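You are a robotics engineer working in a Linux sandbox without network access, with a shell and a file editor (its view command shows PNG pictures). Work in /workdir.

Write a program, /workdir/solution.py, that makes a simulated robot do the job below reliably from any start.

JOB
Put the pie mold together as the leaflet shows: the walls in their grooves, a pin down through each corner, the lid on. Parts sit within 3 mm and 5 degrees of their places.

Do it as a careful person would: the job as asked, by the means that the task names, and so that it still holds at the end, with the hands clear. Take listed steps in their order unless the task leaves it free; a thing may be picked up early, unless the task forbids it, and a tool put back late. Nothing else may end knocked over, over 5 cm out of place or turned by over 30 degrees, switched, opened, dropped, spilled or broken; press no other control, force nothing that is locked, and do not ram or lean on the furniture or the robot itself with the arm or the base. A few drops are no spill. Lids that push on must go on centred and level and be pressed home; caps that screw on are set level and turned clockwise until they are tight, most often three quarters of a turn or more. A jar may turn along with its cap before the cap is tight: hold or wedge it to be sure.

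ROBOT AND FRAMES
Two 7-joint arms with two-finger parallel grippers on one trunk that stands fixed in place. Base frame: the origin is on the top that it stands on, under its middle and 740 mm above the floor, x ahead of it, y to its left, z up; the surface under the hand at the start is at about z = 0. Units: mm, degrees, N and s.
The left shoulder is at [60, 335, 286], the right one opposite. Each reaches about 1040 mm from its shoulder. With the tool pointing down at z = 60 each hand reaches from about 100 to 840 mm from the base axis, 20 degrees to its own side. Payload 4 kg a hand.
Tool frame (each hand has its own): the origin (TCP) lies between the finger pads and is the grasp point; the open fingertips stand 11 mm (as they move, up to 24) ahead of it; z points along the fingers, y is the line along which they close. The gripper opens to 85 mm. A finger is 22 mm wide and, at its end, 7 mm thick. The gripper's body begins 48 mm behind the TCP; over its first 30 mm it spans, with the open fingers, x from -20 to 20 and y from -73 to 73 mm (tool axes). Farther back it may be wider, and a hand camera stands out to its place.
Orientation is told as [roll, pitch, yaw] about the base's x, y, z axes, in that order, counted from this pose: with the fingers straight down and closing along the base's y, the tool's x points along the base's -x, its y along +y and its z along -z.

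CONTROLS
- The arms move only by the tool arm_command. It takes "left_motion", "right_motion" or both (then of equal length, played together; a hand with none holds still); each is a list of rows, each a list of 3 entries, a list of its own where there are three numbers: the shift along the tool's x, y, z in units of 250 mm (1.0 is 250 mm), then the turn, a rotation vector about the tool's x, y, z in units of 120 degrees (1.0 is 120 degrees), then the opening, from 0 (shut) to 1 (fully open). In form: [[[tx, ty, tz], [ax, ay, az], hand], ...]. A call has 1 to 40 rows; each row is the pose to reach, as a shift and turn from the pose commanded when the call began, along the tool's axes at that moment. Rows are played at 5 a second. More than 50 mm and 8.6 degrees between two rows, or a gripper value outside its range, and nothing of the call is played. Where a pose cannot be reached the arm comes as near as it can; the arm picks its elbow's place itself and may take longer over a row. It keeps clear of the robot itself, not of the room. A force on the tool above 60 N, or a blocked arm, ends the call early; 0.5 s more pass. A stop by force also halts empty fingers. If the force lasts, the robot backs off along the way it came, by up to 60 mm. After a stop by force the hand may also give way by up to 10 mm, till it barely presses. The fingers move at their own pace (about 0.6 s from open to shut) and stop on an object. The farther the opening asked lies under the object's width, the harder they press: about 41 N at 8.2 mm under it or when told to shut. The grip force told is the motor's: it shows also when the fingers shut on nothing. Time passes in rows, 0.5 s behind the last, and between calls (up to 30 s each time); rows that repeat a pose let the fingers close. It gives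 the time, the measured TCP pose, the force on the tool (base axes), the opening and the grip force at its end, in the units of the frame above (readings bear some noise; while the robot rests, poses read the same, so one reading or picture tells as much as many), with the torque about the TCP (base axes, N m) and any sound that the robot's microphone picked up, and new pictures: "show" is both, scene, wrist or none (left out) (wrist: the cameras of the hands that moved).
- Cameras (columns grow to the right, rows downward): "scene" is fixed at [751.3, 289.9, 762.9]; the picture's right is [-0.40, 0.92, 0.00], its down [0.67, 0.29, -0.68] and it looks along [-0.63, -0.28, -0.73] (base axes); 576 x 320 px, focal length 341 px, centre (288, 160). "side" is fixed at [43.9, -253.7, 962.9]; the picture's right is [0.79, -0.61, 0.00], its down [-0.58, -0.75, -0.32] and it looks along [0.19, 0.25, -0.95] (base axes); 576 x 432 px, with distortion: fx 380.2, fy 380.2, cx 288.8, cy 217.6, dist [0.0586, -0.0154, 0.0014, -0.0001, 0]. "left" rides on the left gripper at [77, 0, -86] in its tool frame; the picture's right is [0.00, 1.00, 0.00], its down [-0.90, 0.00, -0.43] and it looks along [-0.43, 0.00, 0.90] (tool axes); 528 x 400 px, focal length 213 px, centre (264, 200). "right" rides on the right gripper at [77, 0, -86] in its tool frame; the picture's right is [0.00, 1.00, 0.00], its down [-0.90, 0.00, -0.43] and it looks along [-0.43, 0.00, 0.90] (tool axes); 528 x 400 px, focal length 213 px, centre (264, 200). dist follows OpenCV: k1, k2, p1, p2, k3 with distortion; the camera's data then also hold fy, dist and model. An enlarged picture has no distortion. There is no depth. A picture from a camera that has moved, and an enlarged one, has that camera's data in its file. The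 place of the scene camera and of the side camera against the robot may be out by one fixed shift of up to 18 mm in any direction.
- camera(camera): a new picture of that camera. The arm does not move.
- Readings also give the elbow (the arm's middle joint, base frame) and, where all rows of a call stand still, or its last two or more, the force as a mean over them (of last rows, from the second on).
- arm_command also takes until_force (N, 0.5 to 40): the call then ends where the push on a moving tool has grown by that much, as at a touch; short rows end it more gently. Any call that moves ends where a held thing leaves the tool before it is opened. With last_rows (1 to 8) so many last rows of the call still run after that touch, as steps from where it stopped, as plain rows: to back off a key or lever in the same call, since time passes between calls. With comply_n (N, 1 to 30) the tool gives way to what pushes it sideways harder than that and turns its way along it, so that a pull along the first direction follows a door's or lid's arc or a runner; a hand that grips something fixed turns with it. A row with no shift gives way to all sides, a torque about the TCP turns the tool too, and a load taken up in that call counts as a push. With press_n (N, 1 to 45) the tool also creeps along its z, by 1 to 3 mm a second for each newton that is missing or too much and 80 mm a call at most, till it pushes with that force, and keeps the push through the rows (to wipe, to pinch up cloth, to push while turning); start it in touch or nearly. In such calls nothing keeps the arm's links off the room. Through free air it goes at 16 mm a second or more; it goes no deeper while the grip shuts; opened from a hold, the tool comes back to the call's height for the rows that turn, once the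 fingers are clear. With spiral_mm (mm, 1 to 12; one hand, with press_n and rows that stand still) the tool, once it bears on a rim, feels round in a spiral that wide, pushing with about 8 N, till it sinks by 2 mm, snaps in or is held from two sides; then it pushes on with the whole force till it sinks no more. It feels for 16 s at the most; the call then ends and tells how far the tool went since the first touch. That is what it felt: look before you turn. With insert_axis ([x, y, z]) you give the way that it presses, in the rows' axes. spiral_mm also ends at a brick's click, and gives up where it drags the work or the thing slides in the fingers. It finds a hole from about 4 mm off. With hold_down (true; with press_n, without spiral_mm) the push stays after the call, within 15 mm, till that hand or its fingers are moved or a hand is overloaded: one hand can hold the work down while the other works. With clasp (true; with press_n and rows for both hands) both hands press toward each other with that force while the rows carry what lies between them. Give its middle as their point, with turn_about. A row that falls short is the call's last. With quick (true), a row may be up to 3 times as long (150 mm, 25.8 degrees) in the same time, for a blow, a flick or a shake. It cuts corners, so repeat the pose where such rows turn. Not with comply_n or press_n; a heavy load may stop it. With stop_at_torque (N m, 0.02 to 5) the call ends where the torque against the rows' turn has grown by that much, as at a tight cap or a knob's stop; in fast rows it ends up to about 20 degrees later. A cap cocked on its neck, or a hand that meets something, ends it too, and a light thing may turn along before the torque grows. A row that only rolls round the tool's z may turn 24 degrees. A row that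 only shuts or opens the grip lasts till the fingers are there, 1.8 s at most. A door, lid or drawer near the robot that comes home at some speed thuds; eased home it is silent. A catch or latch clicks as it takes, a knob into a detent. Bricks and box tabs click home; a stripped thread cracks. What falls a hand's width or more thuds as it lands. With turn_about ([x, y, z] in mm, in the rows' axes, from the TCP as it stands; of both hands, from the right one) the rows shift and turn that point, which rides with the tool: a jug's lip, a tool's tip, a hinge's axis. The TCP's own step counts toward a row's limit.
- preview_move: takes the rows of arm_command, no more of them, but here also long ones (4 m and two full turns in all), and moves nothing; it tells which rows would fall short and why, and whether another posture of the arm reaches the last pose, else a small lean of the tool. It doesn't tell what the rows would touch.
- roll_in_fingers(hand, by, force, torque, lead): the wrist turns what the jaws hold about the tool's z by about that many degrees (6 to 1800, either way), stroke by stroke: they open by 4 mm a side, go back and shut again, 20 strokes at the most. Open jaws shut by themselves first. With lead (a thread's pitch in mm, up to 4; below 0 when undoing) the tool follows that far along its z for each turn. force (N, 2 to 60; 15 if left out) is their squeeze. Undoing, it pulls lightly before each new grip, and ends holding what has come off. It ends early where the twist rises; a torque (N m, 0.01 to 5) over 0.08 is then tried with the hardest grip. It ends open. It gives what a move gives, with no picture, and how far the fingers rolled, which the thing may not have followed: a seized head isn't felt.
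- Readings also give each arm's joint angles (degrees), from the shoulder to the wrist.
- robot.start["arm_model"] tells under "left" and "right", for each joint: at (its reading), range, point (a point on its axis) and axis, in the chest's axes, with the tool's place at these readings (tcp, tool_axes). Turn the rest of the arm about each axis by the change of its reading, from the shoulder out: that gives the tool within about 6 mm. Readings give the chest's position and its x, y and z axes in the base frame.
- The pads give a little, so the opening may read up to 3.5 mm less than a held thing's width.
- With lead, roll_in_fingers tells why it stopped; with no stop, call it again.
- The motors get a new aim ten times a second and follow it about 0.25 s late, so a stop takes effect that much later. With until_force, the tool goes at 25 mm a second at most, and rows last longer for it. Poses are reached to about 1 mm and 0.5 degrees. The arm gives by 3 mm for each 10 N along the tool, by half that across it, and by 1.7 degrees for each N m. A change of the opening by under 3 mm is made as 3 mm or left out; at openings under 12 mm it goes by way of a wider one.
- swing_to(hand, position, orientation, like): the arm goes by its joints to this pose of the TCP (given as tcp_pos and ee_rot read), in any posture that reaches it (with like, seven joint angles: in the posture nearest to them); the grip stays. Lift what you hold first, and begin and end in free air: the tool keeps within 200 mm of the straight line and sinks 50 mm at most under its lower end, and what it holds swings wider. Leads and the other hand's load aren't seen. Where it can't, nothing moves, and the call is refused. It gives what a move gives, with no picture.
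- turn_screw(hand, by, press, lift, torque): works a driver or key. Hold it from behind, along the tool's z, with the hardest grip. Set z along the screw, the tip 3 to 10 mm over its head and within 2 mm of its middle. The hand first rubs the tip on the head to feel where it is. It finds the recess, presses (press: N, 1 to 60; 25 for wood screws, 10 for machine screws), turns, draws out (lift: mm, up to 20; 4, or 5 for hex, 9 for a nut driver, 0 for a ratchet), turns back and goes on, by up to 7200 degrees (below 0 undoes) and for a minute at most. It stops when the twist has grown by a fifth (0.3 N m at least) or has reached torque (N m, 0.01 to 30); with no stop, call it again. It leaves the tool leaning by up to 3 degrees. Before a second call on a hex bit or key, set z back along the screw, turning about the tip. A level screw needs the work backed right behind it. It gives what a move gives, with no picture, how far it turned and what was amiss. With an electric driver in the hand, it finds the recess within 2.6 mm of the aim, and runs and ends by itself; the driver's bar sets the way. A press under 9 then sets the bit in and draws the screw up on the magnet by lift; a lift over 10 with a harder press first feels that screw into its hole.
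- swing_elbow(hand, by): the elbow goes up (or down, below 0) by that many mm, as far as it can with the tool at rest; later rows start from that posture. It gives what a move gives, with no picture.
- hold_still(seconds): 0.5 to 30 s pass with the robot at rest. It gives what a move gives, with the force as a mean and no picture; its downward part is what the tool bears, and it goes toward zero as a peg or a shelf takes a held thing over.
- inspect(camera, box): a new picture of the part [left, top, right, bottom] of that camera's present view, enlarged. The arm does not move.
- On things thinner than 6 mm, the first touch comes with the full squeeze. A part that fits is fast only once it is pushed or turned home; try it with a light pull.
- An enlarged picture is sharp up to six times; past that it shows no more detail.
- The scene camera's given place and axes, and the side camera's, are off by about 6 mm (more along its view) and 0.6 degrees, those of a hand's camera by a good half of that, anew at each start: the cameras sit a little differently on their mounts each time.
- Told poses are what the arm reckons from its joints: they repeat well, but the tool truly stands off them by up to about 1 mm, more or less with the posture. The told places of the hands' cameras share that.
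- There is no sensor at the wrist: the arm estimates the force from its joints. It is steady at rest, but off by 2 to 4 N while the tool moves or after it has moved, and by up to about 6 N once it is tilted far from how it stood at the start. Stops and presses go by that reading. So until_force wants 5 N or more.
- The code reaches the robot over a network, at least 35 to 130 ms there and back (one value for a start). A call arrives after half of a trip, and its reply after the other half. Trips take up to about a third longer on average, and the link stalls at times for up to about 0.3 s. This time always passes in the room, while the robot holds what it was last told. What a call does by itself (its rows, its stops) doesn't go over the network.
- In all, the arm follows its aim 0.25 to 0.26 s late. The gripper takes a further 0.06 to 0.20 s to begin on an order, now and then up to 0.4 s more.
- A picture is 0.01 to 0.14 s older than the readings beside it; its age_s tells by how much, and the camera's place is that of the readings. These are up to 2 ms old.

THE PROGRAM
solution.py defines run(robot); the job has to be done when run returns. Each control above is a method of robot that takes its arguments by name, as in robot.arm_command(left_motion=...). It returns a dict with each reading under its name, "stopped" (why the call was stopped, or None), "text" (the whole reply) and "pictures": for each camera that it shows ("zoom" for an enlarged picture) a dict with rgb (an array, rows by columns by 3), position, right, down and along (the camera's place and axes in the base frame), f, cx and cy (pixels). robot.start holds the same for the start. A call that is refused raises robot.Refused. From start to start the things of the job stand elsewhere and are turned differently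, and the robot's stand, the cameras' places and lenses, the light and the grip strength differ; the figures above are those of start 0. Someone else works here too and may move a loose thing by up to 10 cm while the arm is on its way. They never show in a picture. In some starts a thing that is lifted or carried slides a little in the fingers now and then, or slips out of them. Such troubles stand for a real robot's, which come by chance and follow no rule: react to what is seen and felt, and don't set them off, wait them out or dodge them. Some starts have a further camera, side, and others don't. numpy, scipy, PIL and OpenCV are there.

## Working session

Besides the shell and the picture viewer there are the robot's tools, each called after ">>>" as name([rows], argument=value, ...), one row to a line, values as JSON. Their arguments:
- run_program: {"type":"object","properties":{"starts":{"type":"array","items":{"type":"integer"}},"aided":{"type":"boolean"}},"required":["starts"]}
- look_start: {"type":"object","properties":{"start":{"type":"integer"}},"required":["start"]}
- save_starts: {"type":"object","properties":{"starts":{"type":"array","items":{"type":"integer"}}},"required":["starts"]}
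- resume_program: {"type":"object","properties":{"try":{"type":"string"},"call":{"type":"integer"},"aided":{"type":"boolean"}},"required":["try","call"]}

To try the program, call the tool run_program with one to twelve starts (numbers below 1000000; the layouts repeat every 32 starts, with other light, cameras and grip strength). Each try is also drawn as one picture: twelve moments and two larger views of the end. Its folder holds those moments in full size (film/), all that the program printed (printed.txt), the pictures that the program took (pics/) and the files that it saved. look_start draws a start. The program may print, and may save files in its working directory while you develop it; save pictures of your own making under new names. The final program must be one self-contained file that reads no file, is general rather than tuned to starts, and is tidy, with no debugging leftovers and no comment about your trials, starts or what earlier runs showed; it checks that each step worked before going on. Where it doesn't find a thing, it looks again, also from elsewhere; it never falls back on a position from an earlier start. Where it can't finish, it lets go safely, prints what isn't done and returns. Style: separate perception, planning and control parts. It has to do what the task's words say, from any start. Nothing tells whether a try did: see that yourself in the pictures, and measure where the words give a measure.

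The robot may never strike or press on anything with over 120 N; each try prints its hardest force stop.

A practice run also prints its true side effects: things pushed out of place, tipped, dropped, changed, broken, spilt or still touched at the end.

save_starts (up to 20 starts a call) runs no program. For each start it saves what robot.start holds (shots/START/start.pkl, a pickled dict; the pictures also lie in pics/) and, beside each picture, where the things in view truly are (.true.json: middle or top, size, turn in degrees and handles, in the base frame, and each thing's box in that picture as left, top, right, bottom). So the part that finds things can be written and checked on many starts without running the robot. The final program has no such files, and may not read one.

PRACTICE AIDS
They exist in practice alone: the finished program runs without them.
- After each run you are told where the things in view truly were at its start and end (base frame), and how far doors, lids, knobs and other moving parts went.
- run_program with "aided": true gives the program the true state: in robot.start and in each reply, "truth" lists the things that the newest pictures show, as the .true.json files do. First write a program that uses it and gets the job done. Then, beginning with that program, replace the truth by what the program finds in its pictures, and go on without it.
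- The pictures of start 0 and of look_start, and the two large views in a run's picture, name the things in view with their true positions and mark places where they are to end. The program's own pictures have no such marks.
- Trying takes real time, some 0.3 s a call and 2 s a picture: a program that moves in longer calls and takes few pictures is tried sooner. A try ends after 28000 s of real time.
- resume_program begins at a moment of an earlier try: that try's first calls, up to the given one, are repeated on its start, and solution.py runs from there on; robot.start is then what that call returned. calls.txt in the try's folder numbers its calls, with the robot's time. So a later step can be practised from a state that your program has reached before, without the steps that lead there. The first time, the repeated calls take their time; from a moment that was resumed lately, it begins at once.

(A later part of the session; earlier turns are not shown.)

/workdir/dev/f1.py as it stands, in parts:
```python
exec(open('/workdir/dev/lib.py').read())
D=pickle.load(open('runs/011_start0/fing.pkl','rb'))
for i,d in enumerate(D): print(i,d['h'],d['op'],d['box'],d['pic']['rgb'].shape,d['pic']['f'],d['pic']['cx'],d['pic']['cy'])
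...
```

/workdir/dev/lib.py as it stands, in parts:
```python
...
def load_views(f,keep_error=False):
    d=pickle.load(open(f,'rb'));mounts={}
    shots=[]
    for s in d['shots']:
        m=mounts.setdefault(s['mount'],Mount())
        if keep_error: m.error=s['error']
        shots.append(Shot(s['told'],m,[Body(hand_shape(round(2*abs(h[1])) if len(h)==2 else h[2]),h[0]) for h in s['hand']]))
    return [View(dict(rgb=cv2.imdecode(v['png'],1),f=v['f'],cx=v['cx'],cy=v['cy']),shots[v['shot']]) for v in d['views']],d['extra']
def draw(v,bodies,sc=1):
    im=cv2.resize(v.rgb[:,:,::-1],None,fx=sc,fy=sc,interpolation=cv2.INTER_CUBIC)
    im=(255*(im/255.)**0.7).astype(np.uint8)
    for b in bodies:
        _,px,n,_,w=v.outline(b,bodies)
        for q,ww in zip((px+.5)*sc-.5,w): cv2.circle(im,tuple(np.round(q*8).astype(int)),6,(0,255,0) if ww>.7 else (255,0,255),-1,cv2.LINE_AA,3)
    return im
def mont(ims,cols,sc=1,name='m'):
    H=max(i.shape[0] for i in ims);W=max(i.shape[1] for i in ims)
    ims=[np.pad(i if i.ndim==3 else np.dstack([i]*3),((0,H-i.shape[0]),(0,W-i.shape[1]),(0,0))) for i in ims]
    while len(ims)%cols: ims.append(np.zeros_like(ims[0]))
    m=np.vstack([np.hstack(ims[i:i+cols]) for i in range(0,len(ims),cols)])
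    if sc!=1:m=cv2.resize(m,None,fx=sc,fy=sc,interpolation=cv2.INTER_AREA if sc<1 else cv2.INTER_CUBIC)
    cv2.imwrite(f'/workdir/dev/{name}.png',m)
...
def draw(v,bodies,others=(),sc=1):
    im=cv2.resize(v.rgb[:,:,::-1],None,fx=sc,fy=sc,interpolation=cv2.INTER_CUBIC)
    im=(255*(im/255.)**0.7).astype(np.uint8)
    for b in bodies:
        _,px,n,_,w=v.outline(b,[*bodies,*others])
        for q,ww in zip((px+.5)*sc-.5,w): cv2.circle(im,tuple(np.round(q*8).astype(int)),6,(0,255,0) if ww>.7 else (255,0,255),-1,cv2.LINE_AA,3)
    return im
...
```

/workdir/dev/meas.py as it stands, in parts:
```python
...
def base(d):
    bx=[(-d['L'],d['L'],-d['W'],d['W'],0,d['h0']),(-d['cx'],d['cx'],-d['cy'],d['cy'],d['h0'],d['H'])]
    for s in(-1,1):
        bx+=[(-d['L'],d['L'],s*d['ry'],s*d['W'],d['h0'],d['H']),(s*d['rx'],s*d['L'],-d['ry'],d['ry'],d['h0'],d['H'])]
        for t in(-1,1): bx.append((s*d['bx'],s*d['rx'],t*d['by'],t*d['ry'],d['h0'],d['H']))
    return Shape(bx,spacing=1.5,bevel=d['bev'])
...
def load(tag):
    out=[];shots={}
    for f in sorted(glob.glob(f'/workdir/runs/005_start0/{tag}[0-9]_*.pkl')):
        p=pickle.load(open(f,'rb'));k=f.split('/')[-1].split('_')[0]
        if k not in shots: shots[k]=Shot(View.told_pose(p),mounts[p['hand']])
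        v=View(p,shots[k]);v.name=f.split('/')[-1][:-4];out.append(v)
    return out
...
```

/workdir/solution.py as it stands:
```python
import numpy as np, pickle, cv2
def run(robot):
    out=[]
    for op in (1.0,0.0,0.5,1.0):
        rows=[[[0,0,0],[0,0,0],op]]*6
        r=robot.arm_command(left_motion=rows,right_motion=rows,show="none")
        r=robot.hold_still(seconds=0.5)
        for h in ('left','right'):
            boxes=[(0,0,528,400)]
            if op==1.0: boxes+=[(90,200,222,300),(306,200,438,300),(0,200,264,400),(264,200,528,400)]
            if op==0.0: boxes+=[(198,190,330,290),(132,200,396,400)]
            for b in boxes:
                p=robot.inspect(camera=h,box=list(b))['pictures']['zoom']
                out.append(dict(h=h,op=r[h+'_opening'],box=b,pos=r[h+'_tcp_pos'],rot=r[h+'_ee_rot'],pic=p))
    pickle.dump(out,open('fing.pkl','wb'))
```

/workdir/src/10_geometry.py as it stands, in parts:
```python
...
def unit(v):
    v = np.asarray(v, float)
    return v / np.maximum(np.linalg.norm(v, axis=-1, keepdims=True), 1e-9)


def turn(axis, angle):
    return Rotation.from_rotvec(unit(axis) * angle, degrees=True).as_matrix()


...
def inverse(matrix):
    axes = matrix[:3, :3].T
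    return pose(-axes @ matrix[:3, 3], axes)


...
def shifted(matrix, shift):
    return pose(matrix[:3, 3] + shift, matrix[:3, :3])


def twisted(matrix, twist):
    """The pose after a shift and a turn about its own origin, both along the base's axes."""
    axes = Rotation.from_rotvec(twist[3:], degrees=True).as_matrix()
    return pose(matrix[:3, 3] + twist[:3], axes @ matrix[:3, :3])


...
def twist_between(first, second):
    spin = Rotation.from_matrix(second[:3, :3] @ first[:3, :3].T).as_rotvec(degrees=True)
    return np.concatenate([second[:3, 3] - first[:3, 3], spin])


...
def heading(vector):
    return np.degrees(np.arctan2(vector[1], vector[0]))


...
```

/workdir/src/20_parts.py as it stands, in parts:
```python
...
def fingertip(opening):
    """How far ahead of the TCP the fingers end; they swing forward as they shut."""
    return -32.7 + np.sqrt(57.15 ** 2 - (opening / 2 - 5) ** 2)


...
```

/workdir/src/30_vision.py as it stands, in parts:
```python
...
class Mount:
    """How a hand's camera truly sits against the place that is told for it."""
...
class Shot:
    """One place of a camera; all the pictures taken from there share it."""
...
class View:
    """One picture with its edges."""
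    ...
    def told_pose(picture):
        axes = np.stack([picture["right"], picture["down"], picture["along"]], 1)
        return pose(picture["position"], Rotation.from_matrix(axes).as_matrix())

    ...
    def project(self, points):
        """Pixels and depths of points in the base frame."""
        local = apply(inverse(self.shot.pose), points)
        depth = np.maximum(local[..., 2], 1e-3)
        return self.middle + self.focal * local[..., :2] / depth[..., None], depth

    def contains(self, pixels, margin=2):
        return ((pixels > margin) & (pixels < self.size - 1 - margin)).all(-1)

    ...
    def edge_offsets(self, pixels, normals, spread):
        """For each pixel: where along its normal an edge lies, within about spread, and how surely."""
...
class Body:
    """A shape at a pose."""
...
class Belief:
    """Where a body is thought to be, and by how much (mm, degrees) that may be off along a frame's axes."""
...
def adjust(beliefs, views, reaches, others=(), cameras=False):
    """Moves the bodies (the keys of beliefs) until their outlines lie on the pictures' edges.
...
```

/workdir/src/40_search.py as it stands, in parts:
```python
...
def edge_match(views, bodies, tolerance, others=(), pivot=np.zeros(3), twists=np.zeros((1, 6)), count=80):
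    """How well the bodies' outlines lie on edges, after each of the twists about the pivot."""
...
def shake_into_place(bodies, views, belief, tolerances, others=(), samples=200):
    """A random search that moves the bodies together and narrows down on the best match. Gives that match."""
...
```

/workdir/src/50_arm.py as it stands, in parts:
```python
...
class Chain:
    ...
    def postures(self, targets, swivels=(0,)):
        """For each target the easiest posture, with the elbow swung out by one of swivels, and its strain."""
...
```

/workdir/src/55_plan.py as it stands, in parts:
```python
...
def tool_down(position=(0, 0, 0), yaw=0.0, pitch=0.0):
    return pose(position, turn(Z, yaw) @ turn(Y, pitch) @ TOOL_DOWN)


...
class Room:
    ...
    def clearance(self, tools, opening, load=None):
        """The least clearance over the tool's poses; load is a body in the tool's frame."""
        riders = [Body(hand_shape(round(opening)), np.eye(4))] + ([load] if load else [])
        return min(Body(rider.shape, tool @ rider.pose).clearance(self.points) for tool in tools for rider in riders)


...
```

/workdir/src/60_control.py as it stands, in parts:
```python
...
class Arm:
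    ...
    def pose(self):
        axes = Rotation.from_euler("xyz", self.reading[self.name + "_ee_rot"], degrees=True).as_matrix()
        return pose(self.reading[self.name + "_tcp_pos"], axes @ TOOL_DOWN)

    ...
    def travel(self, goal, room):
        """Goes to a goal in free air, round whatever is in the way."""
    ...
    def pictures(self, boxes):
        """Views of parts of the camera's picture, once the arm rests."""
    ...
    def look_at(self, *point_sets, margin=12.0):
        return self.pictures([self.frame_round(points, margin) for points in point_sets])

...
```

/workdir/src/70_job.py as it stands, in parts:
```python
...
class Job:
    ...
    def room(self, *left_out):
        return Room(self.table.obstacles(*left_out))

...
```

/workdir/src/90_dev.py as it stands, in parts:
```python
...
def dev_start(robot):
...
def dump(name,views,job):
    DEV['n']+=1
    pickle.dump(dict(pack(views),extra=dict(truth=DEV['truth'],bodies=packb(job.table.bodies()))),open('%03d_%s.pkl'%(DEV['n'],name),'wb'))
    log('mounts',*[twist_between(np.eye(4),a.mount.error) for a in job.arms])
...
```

View /workdir/dev/m.png

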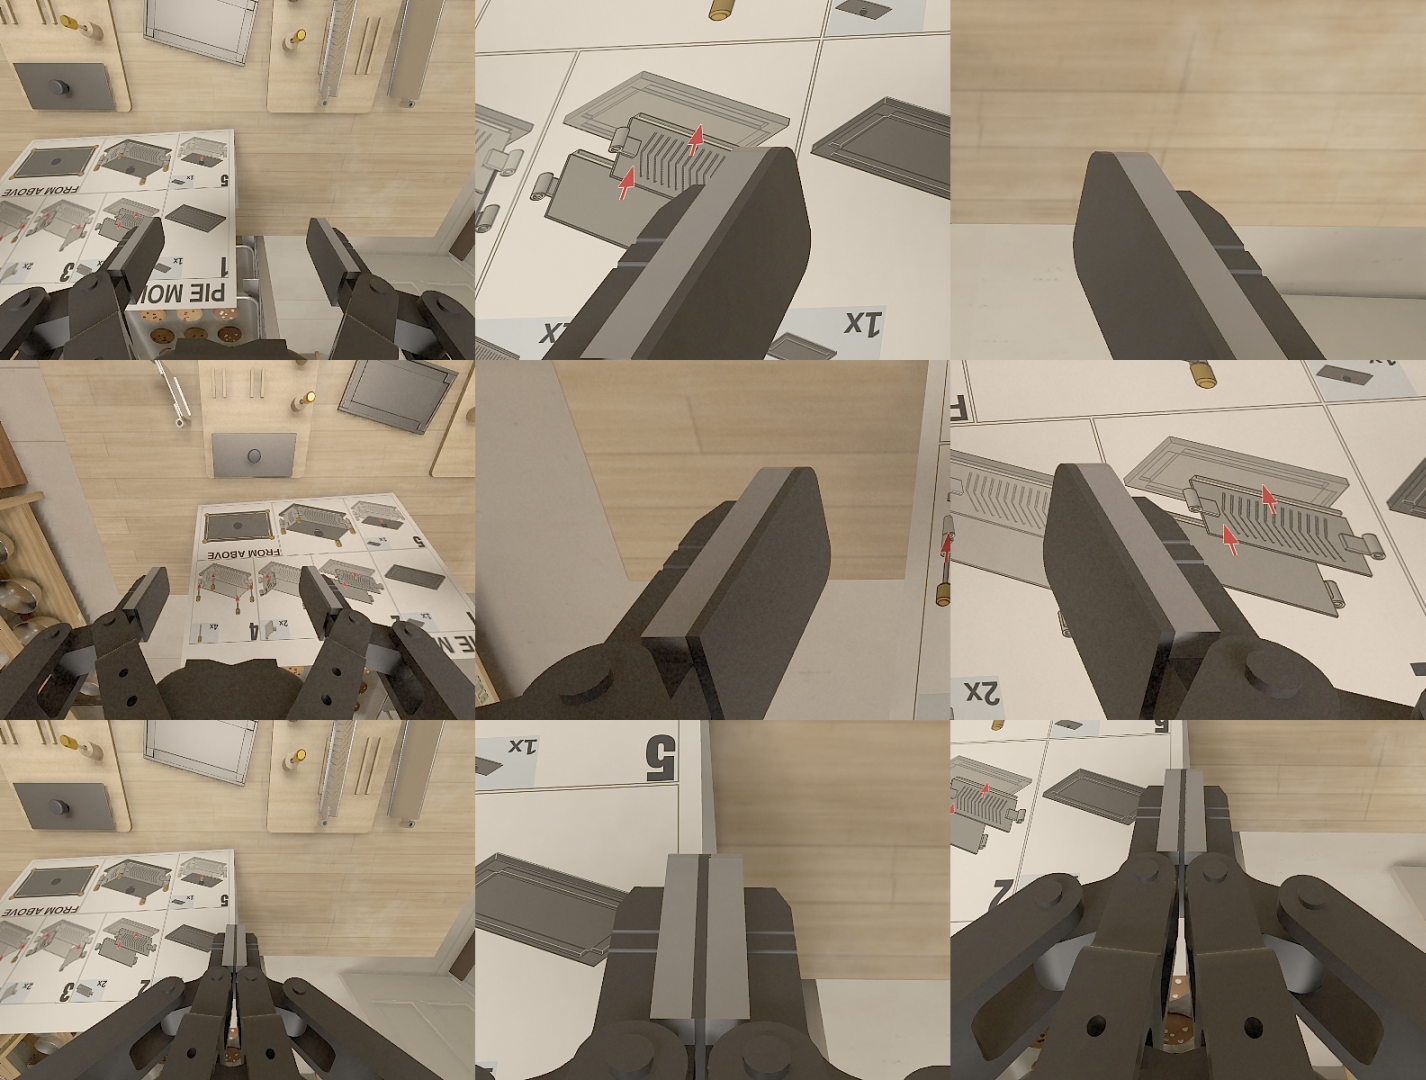

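```bash
cd /workdir && cat > dev/f2.py <<'EOF'
exec(open('/workdir/dev/lib.py').read())
from scipy.optimize import least_squares
D=pickle.load(open('runs/011_start0/fing.pkl','rb'))
def tool(d): return pose(d['pos'],Rotation.from_euler('xyz',d['rot'],degrees=True).as_matrix()@TOOL_DOWN)
def strokes(p,o):
    t0,t1,zt,zr,ze,dsh=p
    tip=fingertip(o)+(dsh if o<1 else 0);L=[]
    for s in (-1,1):
        y=lambda t:s*(o/2+t)
        L+=[((11,y(t1),tip+zr+2),(11,y(t1),tip-4)),((11,y(t0),tip+zr+2),(11,y(t0),tip-4)),
            ((11,y(t0+.8),tip+zt),(11,y(t1-.8),tip+zt)),((11,y(t0+.8),tip+zr),(11,y(t1-.8),tip+zr))]
        if o>40: L+=[((-6,y(0),tip+ze),(6,y(0),tip+ze)),((-11,y(0),tip-25),(-11,y(0),tip-6))]
    P=[];A=[]
    for a,b in L:
        a,b=np.array(a,float),np.array(b,float)
        for u in np.linspace(0,1,8): P.append(a+u*(b-a));A.append(unit(b-a))
    return np.array(P),np.array(A)
mounts={'left':Mount(),'right':Mount()}
V=[]
for i in (1,2,6,7,11,14):
    d=D[i];v=View(d['pic'],Shot(inverse(tool(d))@View.told_pose(d['pic']),mounts[d['h']]));V.append((v,d))
x=np.array([1.1,7.3,-0.5,-37.5,0,0, -0.5,-1,7.7,0.13,0.32,-0.54, 2,1.7,-2.4,-0.2,0.16,0.34])
def setm(x):
    mounts['left'].error=twisted(np.eye(4),x[6:12]);mounts['right'].error=twisted(np.eye(4),x[12:18])
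x0=x.copy()
for sp in (8,6,4,3,2,1.5,1.5,1.5):
    setm(x);obs=[]
    for v,d in V:
        P,A=strokes(x[:6],d['op']);px,_=v.project(P);n=unit(v.project(P+.5*A)[0]-px)[:,::-1]*[-1,1]
        off,w=v.edge_offsets(px,n,np.full(len(P),float(sp)));w=w*v.contains(px)
        obs.append((px+off[:,None]*n,n,w))
    def res(x):
        setm(x);r=[]
        for (v,d),(q,n,w) in zip(V,obs):
            r.append(((v.project(strokes(x[:6],d['op'])[0])[0]-q)*n).sum(1)*w)
        return np.concatenate(r+[(x-x0)[:6]*0.3,(x-x0)[6:]*np.tile([.1,.1,.1,1,1,1],2)*.5])
    r=least_squares(res,x,loss='soft_l1');x=r.x
    print(sp,x.round(2),np.sqrt((r.fun**2).mean()).round(2))
ims=[]
for v,d in V:
    im=(255*(v.rgb[:,:,::-1]/255.)**0.55).astype(np.uint8).copy()
    for q in v.project(strokes(x[:6],d['op'])[0])[0]: cv2.circle(im,tuple(np.round(q*8).astype(int)),8,(0,255,0),-1,cv2.LINE_AA,3)
    ims.append(im)
mont(ims,3,0.9)
EOF
python dev/f2.py
```

```text
8 [  0.71   7.05   1.59 -36.46   2.46   0.1   -1.97   0.25   9.2    1.4    1.31  -0.9    1.94   3.43  -1.27   0.97   0.03   0.39] 1.58
6 [  0.65   6.9    0.34 -37.64   1.75   0.02  -2.82   0.53   7.59   1.37   1.8   -1.33   1.89   4.14  -2.34   1.04   0.01   0.41] 1.08
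4 [  0.68   6.92  -1.11 -38.88   0.57  -0.16  -2.84   0.82   6.03   1.21   1.77  -1.5    1.94   4.64  -3.74   0.98  -0.06   0.36] 0.84
3 [  0.67   6.91  -1.74 -39.11   0.4   -0.45  -2.19   0.57   5.51   0.91   1.4   -1.54   1.7    4.26  -4.04   0.65   0.03   0.36] 0.68
2 [  0.68   6.94  -0.86 -37.99   1.61  -0.72  -1.68   0.01   6.2    0.79   1.08  -1.57   1.75   3.49  -3.09   0.43   0.     0.36] 0.44
1.5 [  0.69   6.94  -1.16 -38.09   1.49  -0.86  -1.44  -0.02   5.98   0.7    0.95  -1.56   1.79   3.34  -3.18   0.28  -0.03   0.36] 0.35
1.5 [  0.68   6.91  -1.27 -38.02   1.55  -0.95  -1.2   -0.2    6.04   0.57   0.83  -1.53   1.83   3.21  -3.07   0.18  -0.05   0.38] 0.33
1.5 [  0.67   6.88  -1.42 -38.02   1.52  -1.03  -1.02  -0.31   6.07   0.47   0.74  -1.5    1.75   3.14  -3.04   0.11  -0.03   0.37] 0.32
```

View /workdir/dev/m.png

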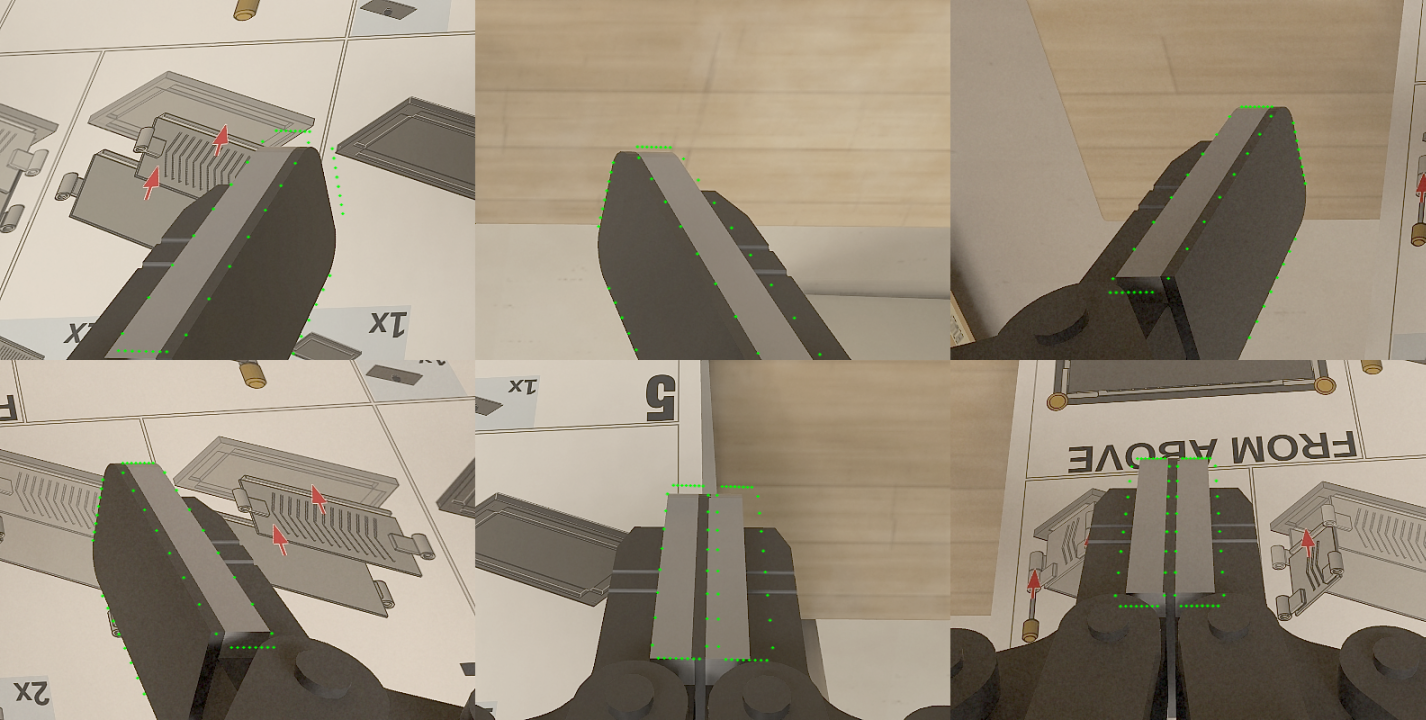

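```bash
cd /workdir && python - <<'EOF'
s=open('dev/f2.py').read()
s=s.replace("x0=x.copy()\n","""x0=x.copy()
C=[(0,-1,1,1,253,148),(0,-1,0,1,290,148),(0,-1,1,0,106,357),(1,1,0,1,162,153),(1,1,1,1,200,153),
(2,-1,1,1,288,107),(2,-1,0,1,322,107),(2,-1,1,0,166,277),(2,-1,0,0,212,277),(3,1,0,1,125,104),(3,1,1,1,158,104),(3,1,0,0,225,272),(3,1,1,0,270,272),
(4,-1,1,1,193,135),(4,-1,0,1,224,135),(4,1,0,1,236,135),(4,1,1,1,268,135),(4,-1,1,0,176,298),(4,-1,0,0,216,298),(4,1,0,0,233,299),(4,1,1,0,274,299),
(5,-1,1,1,190,100),(5,1,1,1,257,100),(5,-1,1,0,177,232),(5,1,1,0,264,233)]
def res0(x):
    setm(x);r=[]
    for k,s,outer,tip,u,w in C:
        v,d=V[k];o=d['op']
        P=np.array([11,s*(o/2+x[outer]),fingertip(o)+(x[5] if o<1 else 0)+x[3-tip]])
        r+=list(v.project(P)[0]-np.array([u,w])/.9)
    return np.concatenate([r,(x-x0)[:6]*0.3,x[6:]*np.tile([.1,.1,.1,1,1,1],2)*.5])
r=least_squares(res0,x);x=r.x;print(x,r.fun.round(1));x[4]=x[2]
""").replace("(8,6,4,3,2,1.5,1.5,1.5)","(4,3,2,1.5,1.5,1.5)").replace("(x-x0)[6:]*np.tile","x[6:]*np.tile")
open('dev/f2.py','w').write(s)
EOF
python dev/f2.py
```

```text
[  0.78   5.53  -2.62 -35.62   0.    -1.25   1.78  -1.27   9.81   0.09   0.09  -0.45   1.44   3.38  -1.06  -0.1    0.01   0.34] [ 3.7 -0.3  2.1 -0.  -2.2  0.5  1.6  0.1 -1.2  0.4 -0.8  1.2 -3.1  1.   2.4 -0.7 -0.7 -1.   1.7  0.7  0.5  0.5  0.5 -0.2 -1.4 -0.5 -1.4 -0.6 -0.4 -0.3 -2.1 -0.3 -2.2
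  0.  -1.2  0.2  2.3  0.5 -0.8 -0.5  1.7 -0.1  0.2 -0.9  0.9 -1.3 -1.1  1.6  0.8 -0.1 -0.1 -0.5 -0.6  0.6  0.  -0.4  0.1 -0.1  0.5  0.   0.  -0.2  0.1  0.2 -0.1 -0.
  0.   0.2]
4 [  0.76   5.58  -1.26 -34.58  -1.61  -1.18   2.51  -1.34  10.52   0.4   -0.25  -0.32   1.97   3.24   0.08   0.04  -0.16   0.44] 0.67
3 [  0.74   5.57  -1.4  -34.75  -1.92  -1.19   2.61  -1.36  10.41   0.32  -0.29  -0.28   1.98   3.47  -0.02   0.1   -0.16   0.43] 0.49
2 [  0.72   5.56  -1.37 -34.7   -2.    -1.2    2.72  -1.59  10.56   0.17  -0.37  -0.29   1.83   3.46   0.07   0.1   -0.09   0.41] 0.33
1.5 [  0.7    5.54  -1.32 -34.66  -1.9   -1.19   2.66  -1.68  10.67   0.11  -0.34  -0.31   1.72   3.49   0.14   0.12  -0.03   0.41] 0.28
1.5 [  0.67   5.53  -1.32 -34.65  -1.87  -1.18   2.56  -1.69  10.72   0.1   -0.3   -0.33   1.65   3.5    0.18   0.12  -0.01   0.39] 0.26
1.5 [  0.66   5.52  -1.34 -34.64  -1.88  -1.2    2.55  -1.69  10.73   0.1   -0.3   -0.34   1.6    3.46   0.21   0.09   0.02   0.39] 0.24
```

View /workdir/dev/m.png

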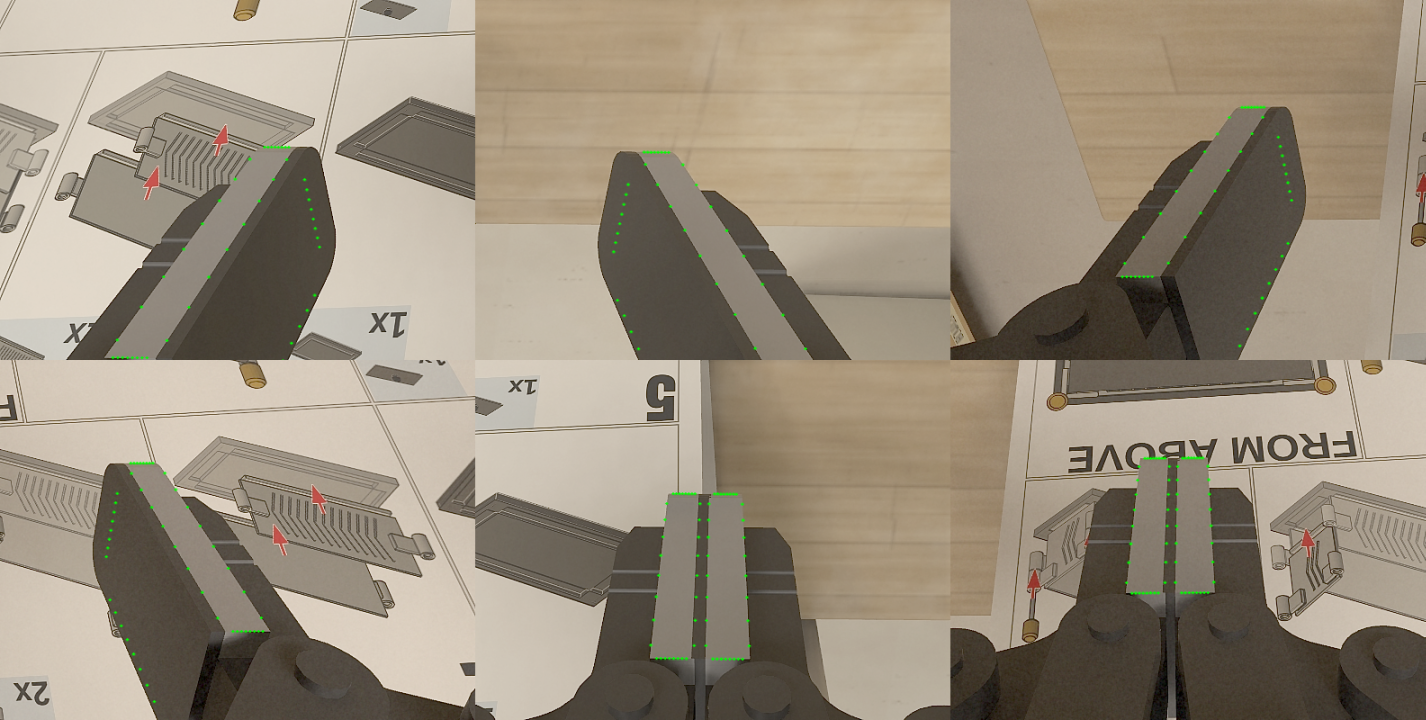

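```bash
cd /workdir && cat > dev/build.py <<'EOF'
import sys,glob
final=len(sys.argv)>1 and sys.argv[1]=='final'
files=[f for f in sorted(glob.glob('/workdir/src/*.py')) if not(final and 'dev' in f)]+([] if final else sys.argv[1:])
parts=[open(f).read().strip('\n') for f in files]
text='\n\n\n'.join(parts)+'\n'
if final: text=''.join(l for l in text.splitlines(True) if not l.rstrip().endswith('# DEV'))
open('/workdir/solution.py','w').write(text)
compile(text,'solution.py','exec');print(len(text.splitlines()),'lines')
EOF
cat > dev/x_cal.py <<'EOF'
def run(robot):
    dev_start(robot)
    job=Job(robot);T=job.table
    for t in robot.start['truth']:
        if t['name']=='pie mold base': T.base=Body(BASE,pose([*t['centre'][:2],0],turn(Z,t['yaw'])))
        if t['name']=='leaflet':
            b=Body(LEAFLET,pose(3*Z,turn(Z,t['yaw'])@turn(X,-30)));c=np.array(t['centre'])+turn(Z,t['yaw'])@[0,-19,0]
            b.pose=shifted(b.pose,(c-b.centre)*[1,1,0]);T.leaflet=b
    views=[]
    for arm in job.arms:
        views+=arm.pictures([(70,190,240,319),(288,190,458,319)])
    for arm in job.arms:
        job.use(arm)
        for yaw in (0,90,180,270,45,225):
            for pitch,h in ((0,215),(-15,215),(15,215)):
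                tool=tool_down(yaw=yaw+heading(T.base.pose[:3,0]),pitch=pitch)
                cam=tool@arm.camera
                ray=cam[:3,:3]@unit([0,-0.42,1]);eye=T.base.centre-ray*h/-ray[2]
                tool=shifted(tool,eye-cam[:3,3])
                if arm.chain.postures([tool])[1][0]<8 and job.room().clearance([tool],85)>20:
                    try: arm.travel(tool,job.room())
                    except Setback as e: log(e);continue
                    c=T.base.cloud;loc=BASE.cloud
                    views+=arm.look_at(c,c[loc[:,0]>40],c[loc[:,0]<-40],margin=10)
                    break
    dump('cal',views,job)
EOF
python dev/build.py dev/x_cal.py
```

```text
1797 lines
```

>>> run_program(starts=[0,4,6,10,13,16], aided=true)

```text
start 0: the program ran to its end; ended at 107 s after 91 calls; force stops 0; side effects: none; picture: runs/012_start0/film.png
truly, at the start (base frame, mm): pie mold base middle [257.0, 92.0, 4.0], turned -104.0 degrees; long mold wall middle [295.0, 304.0, 41.0], turned 0.0 degrees; short mold wall middle [264.0, -289.0, 33.0], turned 20.0 degrees; long mold wall middle [298.0, 438.0, 33.0], turned -173.0 degrees; short mold wall middle [131.0, -201.0, 33.0], turned 62.0 degrees; corner pin middle [226.0, 241.0, 42.0], turned -90.0 degrees; corner pin middle [291.0, 241.0, 42.0], turned -90.0 degrees; corner pin middle [211.0, -79.0, 42.0], turned -90.0 degrees; corner pin middle [276.0, -79.0, 42.0], turned -90.0 degrees; pie mold lid middle [357.0, -155.0, 24.0], turned -90.0 degrees; leaflet middle [540.0, -57.0, 133.0], turned -87.0 degrees; mold parts board middle [295.0, -150.0, 17.0], turned -90.0 degrees; mold parts board middle [295.0, 310.0, 17.0], turned -90.0 degrees; sweet bun middle [857.0,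 109.0, 286.0]
truly, at the end (base frame, mm): pie mold base middle [257.0, 92.0, 4.0], turned -104.0 degrees; long mold wall middle [295.0, 304.0, 41.0], turned 0.0 degrees; short mold wall middle [264.0, -289.0, 33.0], turned 20.0 degrees; long mold wall middle [298.0, 438.0, 33.0], turned -173.0 degrees; short mold wall middle [131.0, -201.0, 33.0], turned 62.0 degrees; corner pin middle [226.0, 241.0, 42.0], turned -90.0 degrees; corner pin middle [291.0, 241.0, 42.0], turned -90.0 degrees; corner pin middle [211.0, -79.0, 42.0], turned -90.0 degrees; corner pin middle [276.0, -79.0, 42.0], turned -90.0 degrees; pie mold lid middle [357.0, -155.0, 24.0], turned -90.0 degrees; mold parts board middle [295.0, 310.0, 17.0], turned -90.0 degrees; mold parts board middle [295.0, -150.0, 17.0], turned -90.0 degrees; leaflet middle [540.0, -57.0, 133.0], turned -87.0 degrees

start 4: the program ran to its end; ended at 96 s after 85 calls; force stops 0; side effects: none; picture: runs/012_start4/film.png
truly, at the start (base frame, mm): pie mold base middle [267.0, 91.0, 4.0], turned -112.0 degrees; long mold wall middle [265.0, 333.0, 41.0], turned -3.0 degrees; short mold wall middle [127.0, -229.0, 33.0], turned 142.0 degrees; long mold wall middle [268.0, 398.0, 41.0], turned -3.0 degrees; short mold wall middle [347.0, -280.0, 33.0], turned 178.0 degrees; corner pin middle [193.0, 273.0, 42.0], turned -93.0 degrees; corner pin middle [257.0, 270.0, 42.0], turned -93.0 degrees; corner pin middle [211.0, -79.0, 42.0], turned -90.0 degrees; corner pin middle [276.0, -79.0, 42.0], turned -90.0 degrees; pie mold lid middle [357.0, -155.0, 24.0], turned -90.0 degrees; leaflet middle [531.0, -6.0, 133.0], turned -87.0 degrees; mold parts board middle [295.0, -150.0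, 17.0], turned -90.0 degrees; mold parts board middle [265.0, 339.0, 17.0], turned -93.0 degrees; sweet bun middle [857.0, 109.0, 286.0]; sweet bun middle [872.0, -17.0, 284.0]; chocolate cookie middle [844.0, 129.0, 119.0], turned -96.0 degrees
truly, at the end (base frame, mm): pie mold base middle [267.0, 91.0, 4.0], turned -112.0 degrees; long mold wall middle [265.0, 333.0, 41.0], turned -3.0 degrees; short mold wall middle [127.0, -229.0, 33.0], turned 142.0 degrees; long mold wall middle [268.0, 398.0, 41.0], turned -3.0 degrees; short mold wall middle [347.0, -280.0, 33.0], turned 178.0 degrees; corner pin middle [193.0, 273.0, 42.0], turned -93.0 degrees; corner pin middle [257.0, 270.0, 42.0], turned -93.0 degrees; corner pin middle [211.0, -79.0, 42.0], turned -90.0 degrees; corner pin middle [276.0, -79.0, 42.0], turned -90.0 degrees; pie mold lid middle [357.0, -155.0, 24.0], turned -90.0 degrees; mold parts board middle [265.0, 339.0, 17.0], turned -93.0 degrees; leaflet middle [531.0, -6.0, 133.0], turned -87.0 degrees; mold parts board middle [295.0, -150.0, 17.0], turned -90.0 degrees

start 6: the program ran to its end; ended at 92 s after 83 calls; force stops 0; side effects: none; picture: runs/012_start6/film.png
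truly, at the start (base frame, mm): pie mold base middle [264.0, 76.0, 4.0], turned -99.0 degrees; long mold wall middle [267.0, 277.0, 41.0], turned -176.0 degrees; short mold wall middle [246.0, -156.0, 41.0], turned 0.0 degrees; long mold wall middle [339.0, 443.0, 33.0], turned -170.0 degrees; short mold wall middle [141.0, -222.0, 33.0], turned 137.0 degrees; corner pin middle [226.0, 240.0, 42.0], turned -90.0 degrees; corner pin middle [291.0, 241.0, 42.0], turned -90.0 degrees; corner pin middle [212.0, -79.0, 42.0], turned -90.0 degrees; corner pin middle [277.0, -79.0, 42.0], turned -90.0 degrees; pie mold lid middle [358.0, -156.0, 24.0], turned -90.0 degrees; leaflet middle [540.0, 38.0, 133.0], turned -87.0 degrees; mold parts board middle [295.0, 310.0, 17.0], turned -90.0 degrees; mold parts board middle [296.0, -150.0, 17.0], turned -90.0 degrees; sweet bun middle [857.0, 109.0, 286.0]
truly, at the end (base frame, mm): pie mold base middle [264.0, 76.0, 4.0], turned -99.0 degrees; long mold wall middle [267.0, 277.0, 41.0], turned -176.0 degrees; short mold wall middle [246.0, -156.0, 41.0], turned 0.0 degrees; long mold wall middle [339.0, 443.0, 33.0], turned -170.0 degrees; short mold wall middle [141.0, -222.0, 33.0], turned 137.0 degrees; corner pin middle [226.0, 240.0, 42.0], turned -90.0 degrees; corner pin middle [291.0, 241.0, 42.0], turned -90.0 degrees; corner pin middle [212.0, -79.0, 42.0], turned -90.0 degrees; corner pin middle [277.0, -79.0, 42.0], turned -90.0 degrees; pie mold lid middle [358.0, -156.0, 24.0], turned -90.0 degrees; mold parts board middle [295.0, 310.0, 17.0], turned -90.0 degrees; mold parts board middle [296.0, -150.0, 17.0], turned -90.0 degrees; leaflet middle [540.0, 38.0, 133.0], turned -87.0 degrees

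start 10: the program ran to its end; ended at 108 s after 92 calls; force stops 0; side effects: none; picture: runs/012_start10/film.png
truly, at the start (base frame, mm): pie mold base middle [253.0, 79.0, 4.0], turned -58.0 degrees; long mold wall middle [295.0, 304.0, 41.0], turned 0.0 degrees; short mold wall middle [203.0, -170.0, 41.0], turned -171.0 degrees; long mold wall middle [321.0, 343.0, 41.0], turned 177.0 degrees; short mold wall middle [256.0, -292.0, 33.0], turned 11.0 degrees; corner pin middle [226.0, 240.0, 42.0], turned -90.0 degrees; corner pin middle [291.0, 241.0, 42.0], turned -90.0 degrees; corner pin middle [210.0, -79.0, 42.0], turned -90.0 degrees; corner pin middle [276.0, -79.0, 42.0], turned -90.0 degrees; pie mold lid middle [357.0, -155.0, 24.0], turned -90.0 degrees; leaflet middle [540.0, 49.0, 133.0], turned -93.0 degrees; mold parts board middle [295.0, 310.0, 17.0], turned -90.0 degrees; mold parts board middle [295.0, -150.0, 17.0], turned -90.0 degrees; chocolate cookie middle [844.0, 129.0, 119.0], turned -96.0 degrees; cherry cookie middle [850.0, 39.0, 119.0], turned -78.0 degrees
truly, at the end (base frame, mm): pie mold base middle [253.0, 79.0, 4.0], turned -58.0 degrees; long mold wall middle [295.0, 304.0, 41.0], turned 0.0 degrees; short mold wall middle [203.0, -170.0, 41.0], turned -171.0 degrees; long mold wall middle [321.0, 343.0, 41.0], turned 177.0 degrees; short mold wall middle [256.0, -292.0, 33.0], turned 11.0 degrees; corner pin middle [226.0, 240.0, 42.0], turned -90.0 degrees; corner pin middle [291.0, 241.0, 42.0], turned -90.0 degrees; corner pin middle [210.0, -79.0, 42.0], turned -90.0 degrees; corner pin middle [276.0, -79.0, 42.0], turned -90.0 degrees; pie mold lid middle [357.0, -155.0, 24.0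], turned -90.0 degrees; mold parts board middle [295.0, 310.0, 17.0], turned -90.0 degrees; mold parts board middle [295.0, -150.0, 17.0], turned -90.0 degrees; leaflet middle [540.0, 49.0, 133.0], turned -93.0 degrees

start 13: the program ran to its end; ended at 106 s after 92 calls; force stops 0; side effects: none; picture: runs/012_start13/film.png
truly, at the start (base frame, mm): pie mold base middle [209.0, 39.0, 4.0], turned -89.0 degrees; long mold wall middle [245.0, 254.0, 41.0], turned 0.0 degrees; short mold wall middle [63.0, -212.0, 33.0], turned -102.0 degrees; long mold wall middle [272.0, 396.0, 33.0], turned 13.0 degrees; short mold wall middle [228.0, -232.0, 41.0], turned -71.0 degrees; corner pin middle [176.0, 191.0, 42.0], turned -90.0 degrees; corner pin middle [241.0, 191.0, 42.0], turned -90.0 degrees; corner pin middle [161.0, -129.0, 42.0], turned -90.0 degrees; corner pin middle [226.0, -129.0, 42.0], turned -90.0 degrees; pie mold lid middle [307.0, -205.0, 24.0], turned -90.0 degrees; leaflet middle [490.0, 41.0, 133.0], turned -86.0 degrees; sweet bun middle [807.0, 59.0, 286.0]; mold parts board middle [245.0, 260.0, 17.0], turned -90.0 degrees; chocolate cookie middle [794.0, 79.0, 119.0], turned -96.0 degrees; cherry cookie middle [800.0, -11.0, 119.0], turned -78.0 degrees; mold parts board middle [245.0, -200.0, 17.0], turned -90.0 degrees
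truly, at the end (base frame, mm): pie mold base middle [209.0, 39.0, 4.0], turned -89.0 degrees; long mold wall middle [245.0, 254.0, 41.0], turned 0.0 degrees; short mold wall middle [63.0, -212.0, 33.0], turned -102.0 degrees; long mold wall middle [272.0, 396.0, 33.0], turned 13.0 degrees; short mold wall middle [228.0, -232.0, 41.0], turned -71.0 degrees; corner pin middle [176.0, 191.0, 42.0], turned -90.0 degrees; corner pin middle [241.0, 191.0, 42.0], turned -90.0 degrees; corner pin middle [161.0, -129.0, 42.0], turned -90.0 degrees; corner pin middle [226.0, -129.0, 42.0], turned -90.0 degrees; pie mold lid middle [307.0, -205.0, 24.0], turned -90.0 degrees; mold parts board middle [245.0, 260.0, 17.0], turned -90.0 degrees; mold parts board middle [245.0, -200.0, 17.0], turned -90.0 degrees; leaflet middle [490.0, 41.0, 133.0], turned -86.0 degrees

start 16: the program ran to its end; ended at 111 s after 92 calls; force stops 0; side effects: none; picture: runs/012_start16/film.png
truly, at the start (base frame, mm): pie mold base middle [232.0, 76.0, 4.0], turned -92.0 degrees; long mold wall middle [295.0, 304.0, 41.0], turned 0.0 degrees; short mold wall middle [133.0, -225.0, 33.0], turned 117.0 degrees; long mold wall middle [295.0, 369.0, 41.0], turned 0.0 degrees; short mold wall middle [282.0, -288.0, 33.0], turned -91.0 degrees; corner pin middle [226.0, 241.0, 42.0], turned -90.0 degrees; corner pin middle [291.0, 241.0, 42.0], turned -90.0 degrees; corner pin middle [211.0, -79.0, 42.0], turned -90.0 degrees; corner pin middle [276.0, -79.0, 42.0], turned -90.0 degrees; pie mold lid middle [357.0, -155.0, 24.0], turned -90.0 degrees; leaflet middle [547.0, 40.0, 133.0], turned -90.0 degrees; mold parts board middle [295.0, -150.0, 17.0], turned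 -90.0 degrees; mold parts board middle [295.0, 310.0, 17.0], turned -90.0 degrees; chip cookie middle [857.0, -50.0, 119.0], turned -83.0 degrees
truly, at the end (base frame, mm): pie mold base middle [232.0, 76.0, 4.0], turned -92.0 degrees; long mold wall middle [295.0, 304.0, 41.0], turned 0.0 degrees; short mold wall middle [133.0, -225.0, 33.0], turned 117.0 degrees; long mold wall middle [295.0, 369.0, 41.0], turned 0.0 degrees; short mold wall middle [282.0, -288.0, 33.0], turned -91.0 degrees; corner pin middle [226.0, 241.0, 42.0], turned -90.0 degrees; corner pin middle [291.0, 241.0, 42.0], turned -90.0 degrees; corner pin middle [211.0, -79.0, 42.0], turned -90.0 degrees; corner pin middle [276.0, -79.0, 42.0], turned -90.0 degrees; pie mold lid middle [357.0, -155.0, 24.0], turned -90.0 degrees; mold parts board middle [295.0, 310.0, 17.0], turned -90.0 degrees; mold parts board middle [295.0, -150.0, 17.0], turned -90.0 degrees; leaflet middle [547.0, 40.0, 133.0], turned -90.0 degrees
```

```bash
cd /workdir && cat > dev/f3.py <<'EOF'
exec(open('/workdir/dev/lib.py').read())
out={}
for s in (0,4,6,10,13,16):
    views,ex=load_views(f'runs/012_start{s}/001_cal.pkl')
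    fing,views=views[:4],views[4:]
    base=Body(BASE,[p for n,p,m in ex['bodies'] if n=='BASE'][0]);true=base.pose
    shots=list(dict.fromkeys(v.shot for v in views))
    free={}
    for sh in shots:
        own=[v for v in views if v.shot is sh];b=Body(BASE,true)
        bel=Belief(true,(4,4,6,0.4,0.4,0.7))
        shake_into_place([b],own[:1],bel,(4,3,3,2,2,1.5,1,1,.7),(),400)
        adjust({b:Belief(true,(40,40,60,4,4,7))},own,(.8,.6,.5,.4,.3,.3,.3,.3))
        free[sh]=(b.pose,edge_match(own,[b],.6)[0])
    from scipy.optimize import least_squares
    mounts=list(dict.fromkeys(sh.mount for sh in shots))
    def res(x):
        r=[];B=twisted(true,[x[0],x[1],0,0,0,x[2]])
        for sh in shots:
            i=mounts.index(sh.mount);E=twisted(np.eye(4),x[3+6*i:9+6*i])
            seen=sh.told@E@inverse(sh.told)@free[sh][0]
            r.append(twist_between(B,seen)/[.5,.5,.5,.25,.25,.15])
        return np.concatenate(r+[x[:3]/[.5,.5,.4]])
    r=least_squares(res,np.zeros(15),loss='soft_l1')
    print(s,len(shots),r.x[:3],r.x[3:9],r.x[9:15])
    R=r.fun[:-3].reshape(-1,6)*[.5,.5,.5,.25,.25,.15]
    if s==0:
        for sh,q in zip(shots,R): print('  ',mounts.index(sh.mount),q,'%.2f'%free[sh][1])
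    print('   rms',np.sqrt((R**2).mean(0)))
    out[s]=r.x[3:].reshape(2,6)
pickle.dump(out,open('dev/mounts.pkl','wb'))
EOF
python dev/f3.py
```

```text
0 12 [-0.6  -1.01  0.03] [ 2.26  3.73 -3.23  0.07 -0.11  0.68] [ 1.77 -0.87  7.96  0.15 -0.41 -0.12]
   0 [-1.08  0.06  0.2   0.03  0.2   0.02] 0.79
   0 [-0.8   0.15  0.02  0.02  0.25  0.06] 0.83
   0 [-0.84  0.07  0.03 -0.08  0.38 -0.03] 0.78
   0 [-1.03  0.11 -0.07 -0.01  0.32 -0.01] 0.82
   0 [-1.11  0.05 -0.03 -0.01  0.38 -0.01] 0.80
   0 [-0.84  0.04 -0.16  0.13  0.4  -0.02] 0.75
   1 [ 0.68 -0.1   0.07  0.08  0.3  -0.05] 0.78
   1 [ 0.77 -0.12 -0.1   0.14  0.29  0.02] 0.82
   1 [ 0.74 -0.27 -0.01  0.04  0.28  0.02] 0.78
   1 [ 0.49 -0.12  0.07  0.06  0.37  0.02] 0.82
   1 [ 0.53 -0.22 -0.02  0.08  0.47 -0.01] 0.78
   1 [ 0.39 -0.16 -0.    0.16  0.3  -0.  ] 0.78
   rms [0.81 0.14 0.09 0.08 0.34 0.03]
4 11 [ 0.36 -0.41  0.04] [-2.8  -0.77 -7.04 -0.04 -0.2  -0.15] [ 0.97  0.54 -3.46 -0.13  0.4  -0.26]
   rms [0.51 0.22 0.45 0.76 0.85 0.06]
6 11 [ 0.24 -0.24  0.02] [-1.5   0.12  2.42  0.05  0.09 -0.08] [-0.37 -4.65  3.4  -0.08  0.14  0.16]
   rms [0.34 0.14 0.18 0.39 0.34 0.04]
10 12 [-0.23  0.23 -0.06] [-0.08 -0.54  6.67 -0.37  0.53 -0.07] [-2.16 -1.88  4.25 -0.29 -0.02 -0.05]
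   rms [0.91 0.39 0.3  0.49 0.41 0.05]
13 12 [ 0.41 -0.34 -0.02] [ 0.45 -1.62  2.37 -0.64 -0.06  0.3 ] [ -0.86   0.46 -10.84  -0.07   0.03   0.48]
   rms [0.65 1.12 0.42 0.59 0.22 0.09]
16 12 [ 0.41 -0.35  0.01] [-1.07 -1.79  9.09 -0.18 -0.37  0.02] [-1.02 -1.11  1.58 -0.7  -0.15  0.58]
   rms [0.56 1.07 0.36 0.27 0.59 0.08]
```

```bash
cd /workdir && sed -i 's/if s==0:/if s in (4,13,16):/' dev/f3.py && python dev/f3.py | sed -n 3,60p
```

```text
4 11 [ 0.36 -0.41  0.04] [-2.8  -0.77 -7.04 -0.04 -0.2  -0.15] [ 0.97  0.54 -3.46 -0.13  0.4  -0.26]
   0 [ 0.38 -0.23 -0.7  -0.09 -1.61  0.05] 0.71
   0 [ 0.55 -0.36  0.14  0.35  0.07 -0.03] 0.81
   0 [ 0.72 -0.04  0.14  0.91  0.08 -0.  ] 0.73
   0 [ 0.32 -0.16  0.24  0.23  0.13 -0.04] 0.76
   0 [ 0.78 -0.27 -0.09  1.22 -0.12  0.02] 0.71
   1 [-0.22  0.04 -0.66 -0.33 -2.08 -0.04] 0.66
   1 [-0.78  0.32  0.29  0.33  0.29 -0.11] 0.78
   1 [ 0.05  0.38 -0.96  0.68 -0.35  0.06] 0.69
   1 [-0.28  0.01  0.29  0.84 -0.82 -0.03] 0.68
   1 [-0.53  0.03  0.36  1.2  -0.25  0.1 ] 0.72
   1 [-0.37 -0.03  0.05  1.05 -0.28  0.02] 0.71
   rms [0.51 0.22 0.45 0.76 0.85 0.06]
6 11 [ 0.24 -0.24  0.02] [-1.5   0.12  2.42  0.05  0.09 -0.08] [-0.37 -4.65  3.4  -0.08  0.14  0.16]
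   rms [0.34 0.14 0.18 0.39 0.34 0.04]
10 12 [-0.23  0.23 -0.06] [-0.08 -0.54  6.67 -0.37  0.53 -0.07] [-2.16 -1.88  4.25 -0.29 -0.02 -0.05]
   rms [0.91 0.39 0.3  0.49 0.41 0.05]
13 12 [ 0.41 -0.34 -0.02] [ 0.45 -1.62  2.37 -0.64 -0.06  0.3 ] [ -0.86   0.46 -10.84  -0.07   0.03   0.48]
   0 [ 0.59 -1.56 -0.53 -0.09  0.09  0.04] 0.73
   0 [ 0.63 -0.76  0.28 -0.27 -0.03 -0.1 ] 0.80
   0 [ 0.51 -1.46  0.47  0.29  0.47 -0.03] 0.73
   0 [ 1.07 -1.81 -0.05  0.82 -0.03  0.12] 0.77
   0 [ 0.68 -1.4  -0.14  0.21  0.02  0.13] 0.73
   0 [ 0.81 -0.54 -0.03 -0.79  0.03 -0.2 ] 0.70
   1 [-0.31  0.35 -0.51 -0.58 -0.4   0.  ] 0.76
   1 [-0.87  0.51  0.51  0.06  0.17  0.05] 0.80
   1 [-0.48  1.13 -0.33 -0.31 -0.2  -0.02] 0.75
   1 [-0.37  1.09  0.26 -1.4   0.23 -0.07] 0.77
   1 [-0.61  0.98  0.7  -0.52  0.16 -0.02] 0.77
   1 [-0.53  0.7  -0.54 -0.01 -0.21  0.05] 0.73
   rms [0.65 1.12 0.42 0.59 0.22 0.09]
16 12 [ 0.41 -0.35  0.01] [-1.07 -1.79  9.09 -0.18 -0.37  0.02] [-1.02 -1.11  1.58 -0.7  -0.15  0.58]
   0 [-0.4   0.6  -0.18  0.32  0.29 -0.02] 0.75
   0 [-0.47  0.66 -0.03  0.11  0.4   0.02] 0.83
   0 [-0.51  0.82  0.03  0.06  0.68  0.03] 0.75
   0 [-0.49  0.61  0.24  0.02  0.56 -0.01] 0.81
   0 [-0.48  0.78 -0.09  0.02  0.64 -0.05] 0.77
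   0 [-0.31  0.81  0.04  0.28  0.56  0.03] 0.75
   1 [ 0.8  -1.78 -0.2   0.21  0.26  0.11] 0.73
   1 [ 0.37 -1.22  0.33 -0.09  0.04 -0.03] 0.78
   1 [ 0.54 -0.66 -0.15 -0.25  0.22 -0.15] 0.74
   1 [ 0.59 -1.25  0.35  0.03  1.51 -0.05] 0.77
   1 [ 0.64 -1.74  0.24  0.5   0.01  0.17] 0.76
   1 [ 0.86 -0.95 -1.04  0.55  0.28 -0.02] 0.74
   rms [0.56 1.07 0.36 0.27 0.59 0.08]
```

```bash
cd /workdir && cat > dev/f4.py <<'EOF'
exec(open('/workdir/dev/lib.py').read())
ims=[]
for s,k in ((4,0),(4,2),(0,0),(13,3)):
    views,ex=load_views(f'runs/012_start{s}/001_cal.pkl')
    views=views[4:];true=[p for n,p,m in ex['bodies'] if n=='BASE'][0]
    own=views[3*k:3*k+3];b=Body(BASE,true)
    shake_into_place([b],own[:1],Belief(true,(4,4,6,0.4,0.4,0.7)),(4,3,3,2,2,1.5,1,1,.7),(),400)
    adjust({b:Belief(true,(40,40,60,.3,.3,7))},own,(.8,.6,.5,.4,.3,.3,.3,.3))
    v=max(own[1:],key=lambda v:v.focal)
    print(v.focal)
    ims+=[draw(v,[],sc=1.4),draw(v,[b],sc=1.4)]
mont(ims[:4],2);mont(ims[4:],2,name='m1')
EOF
python dev/f4.py
```

```text
968.5
626.7
968.5
625.0
```

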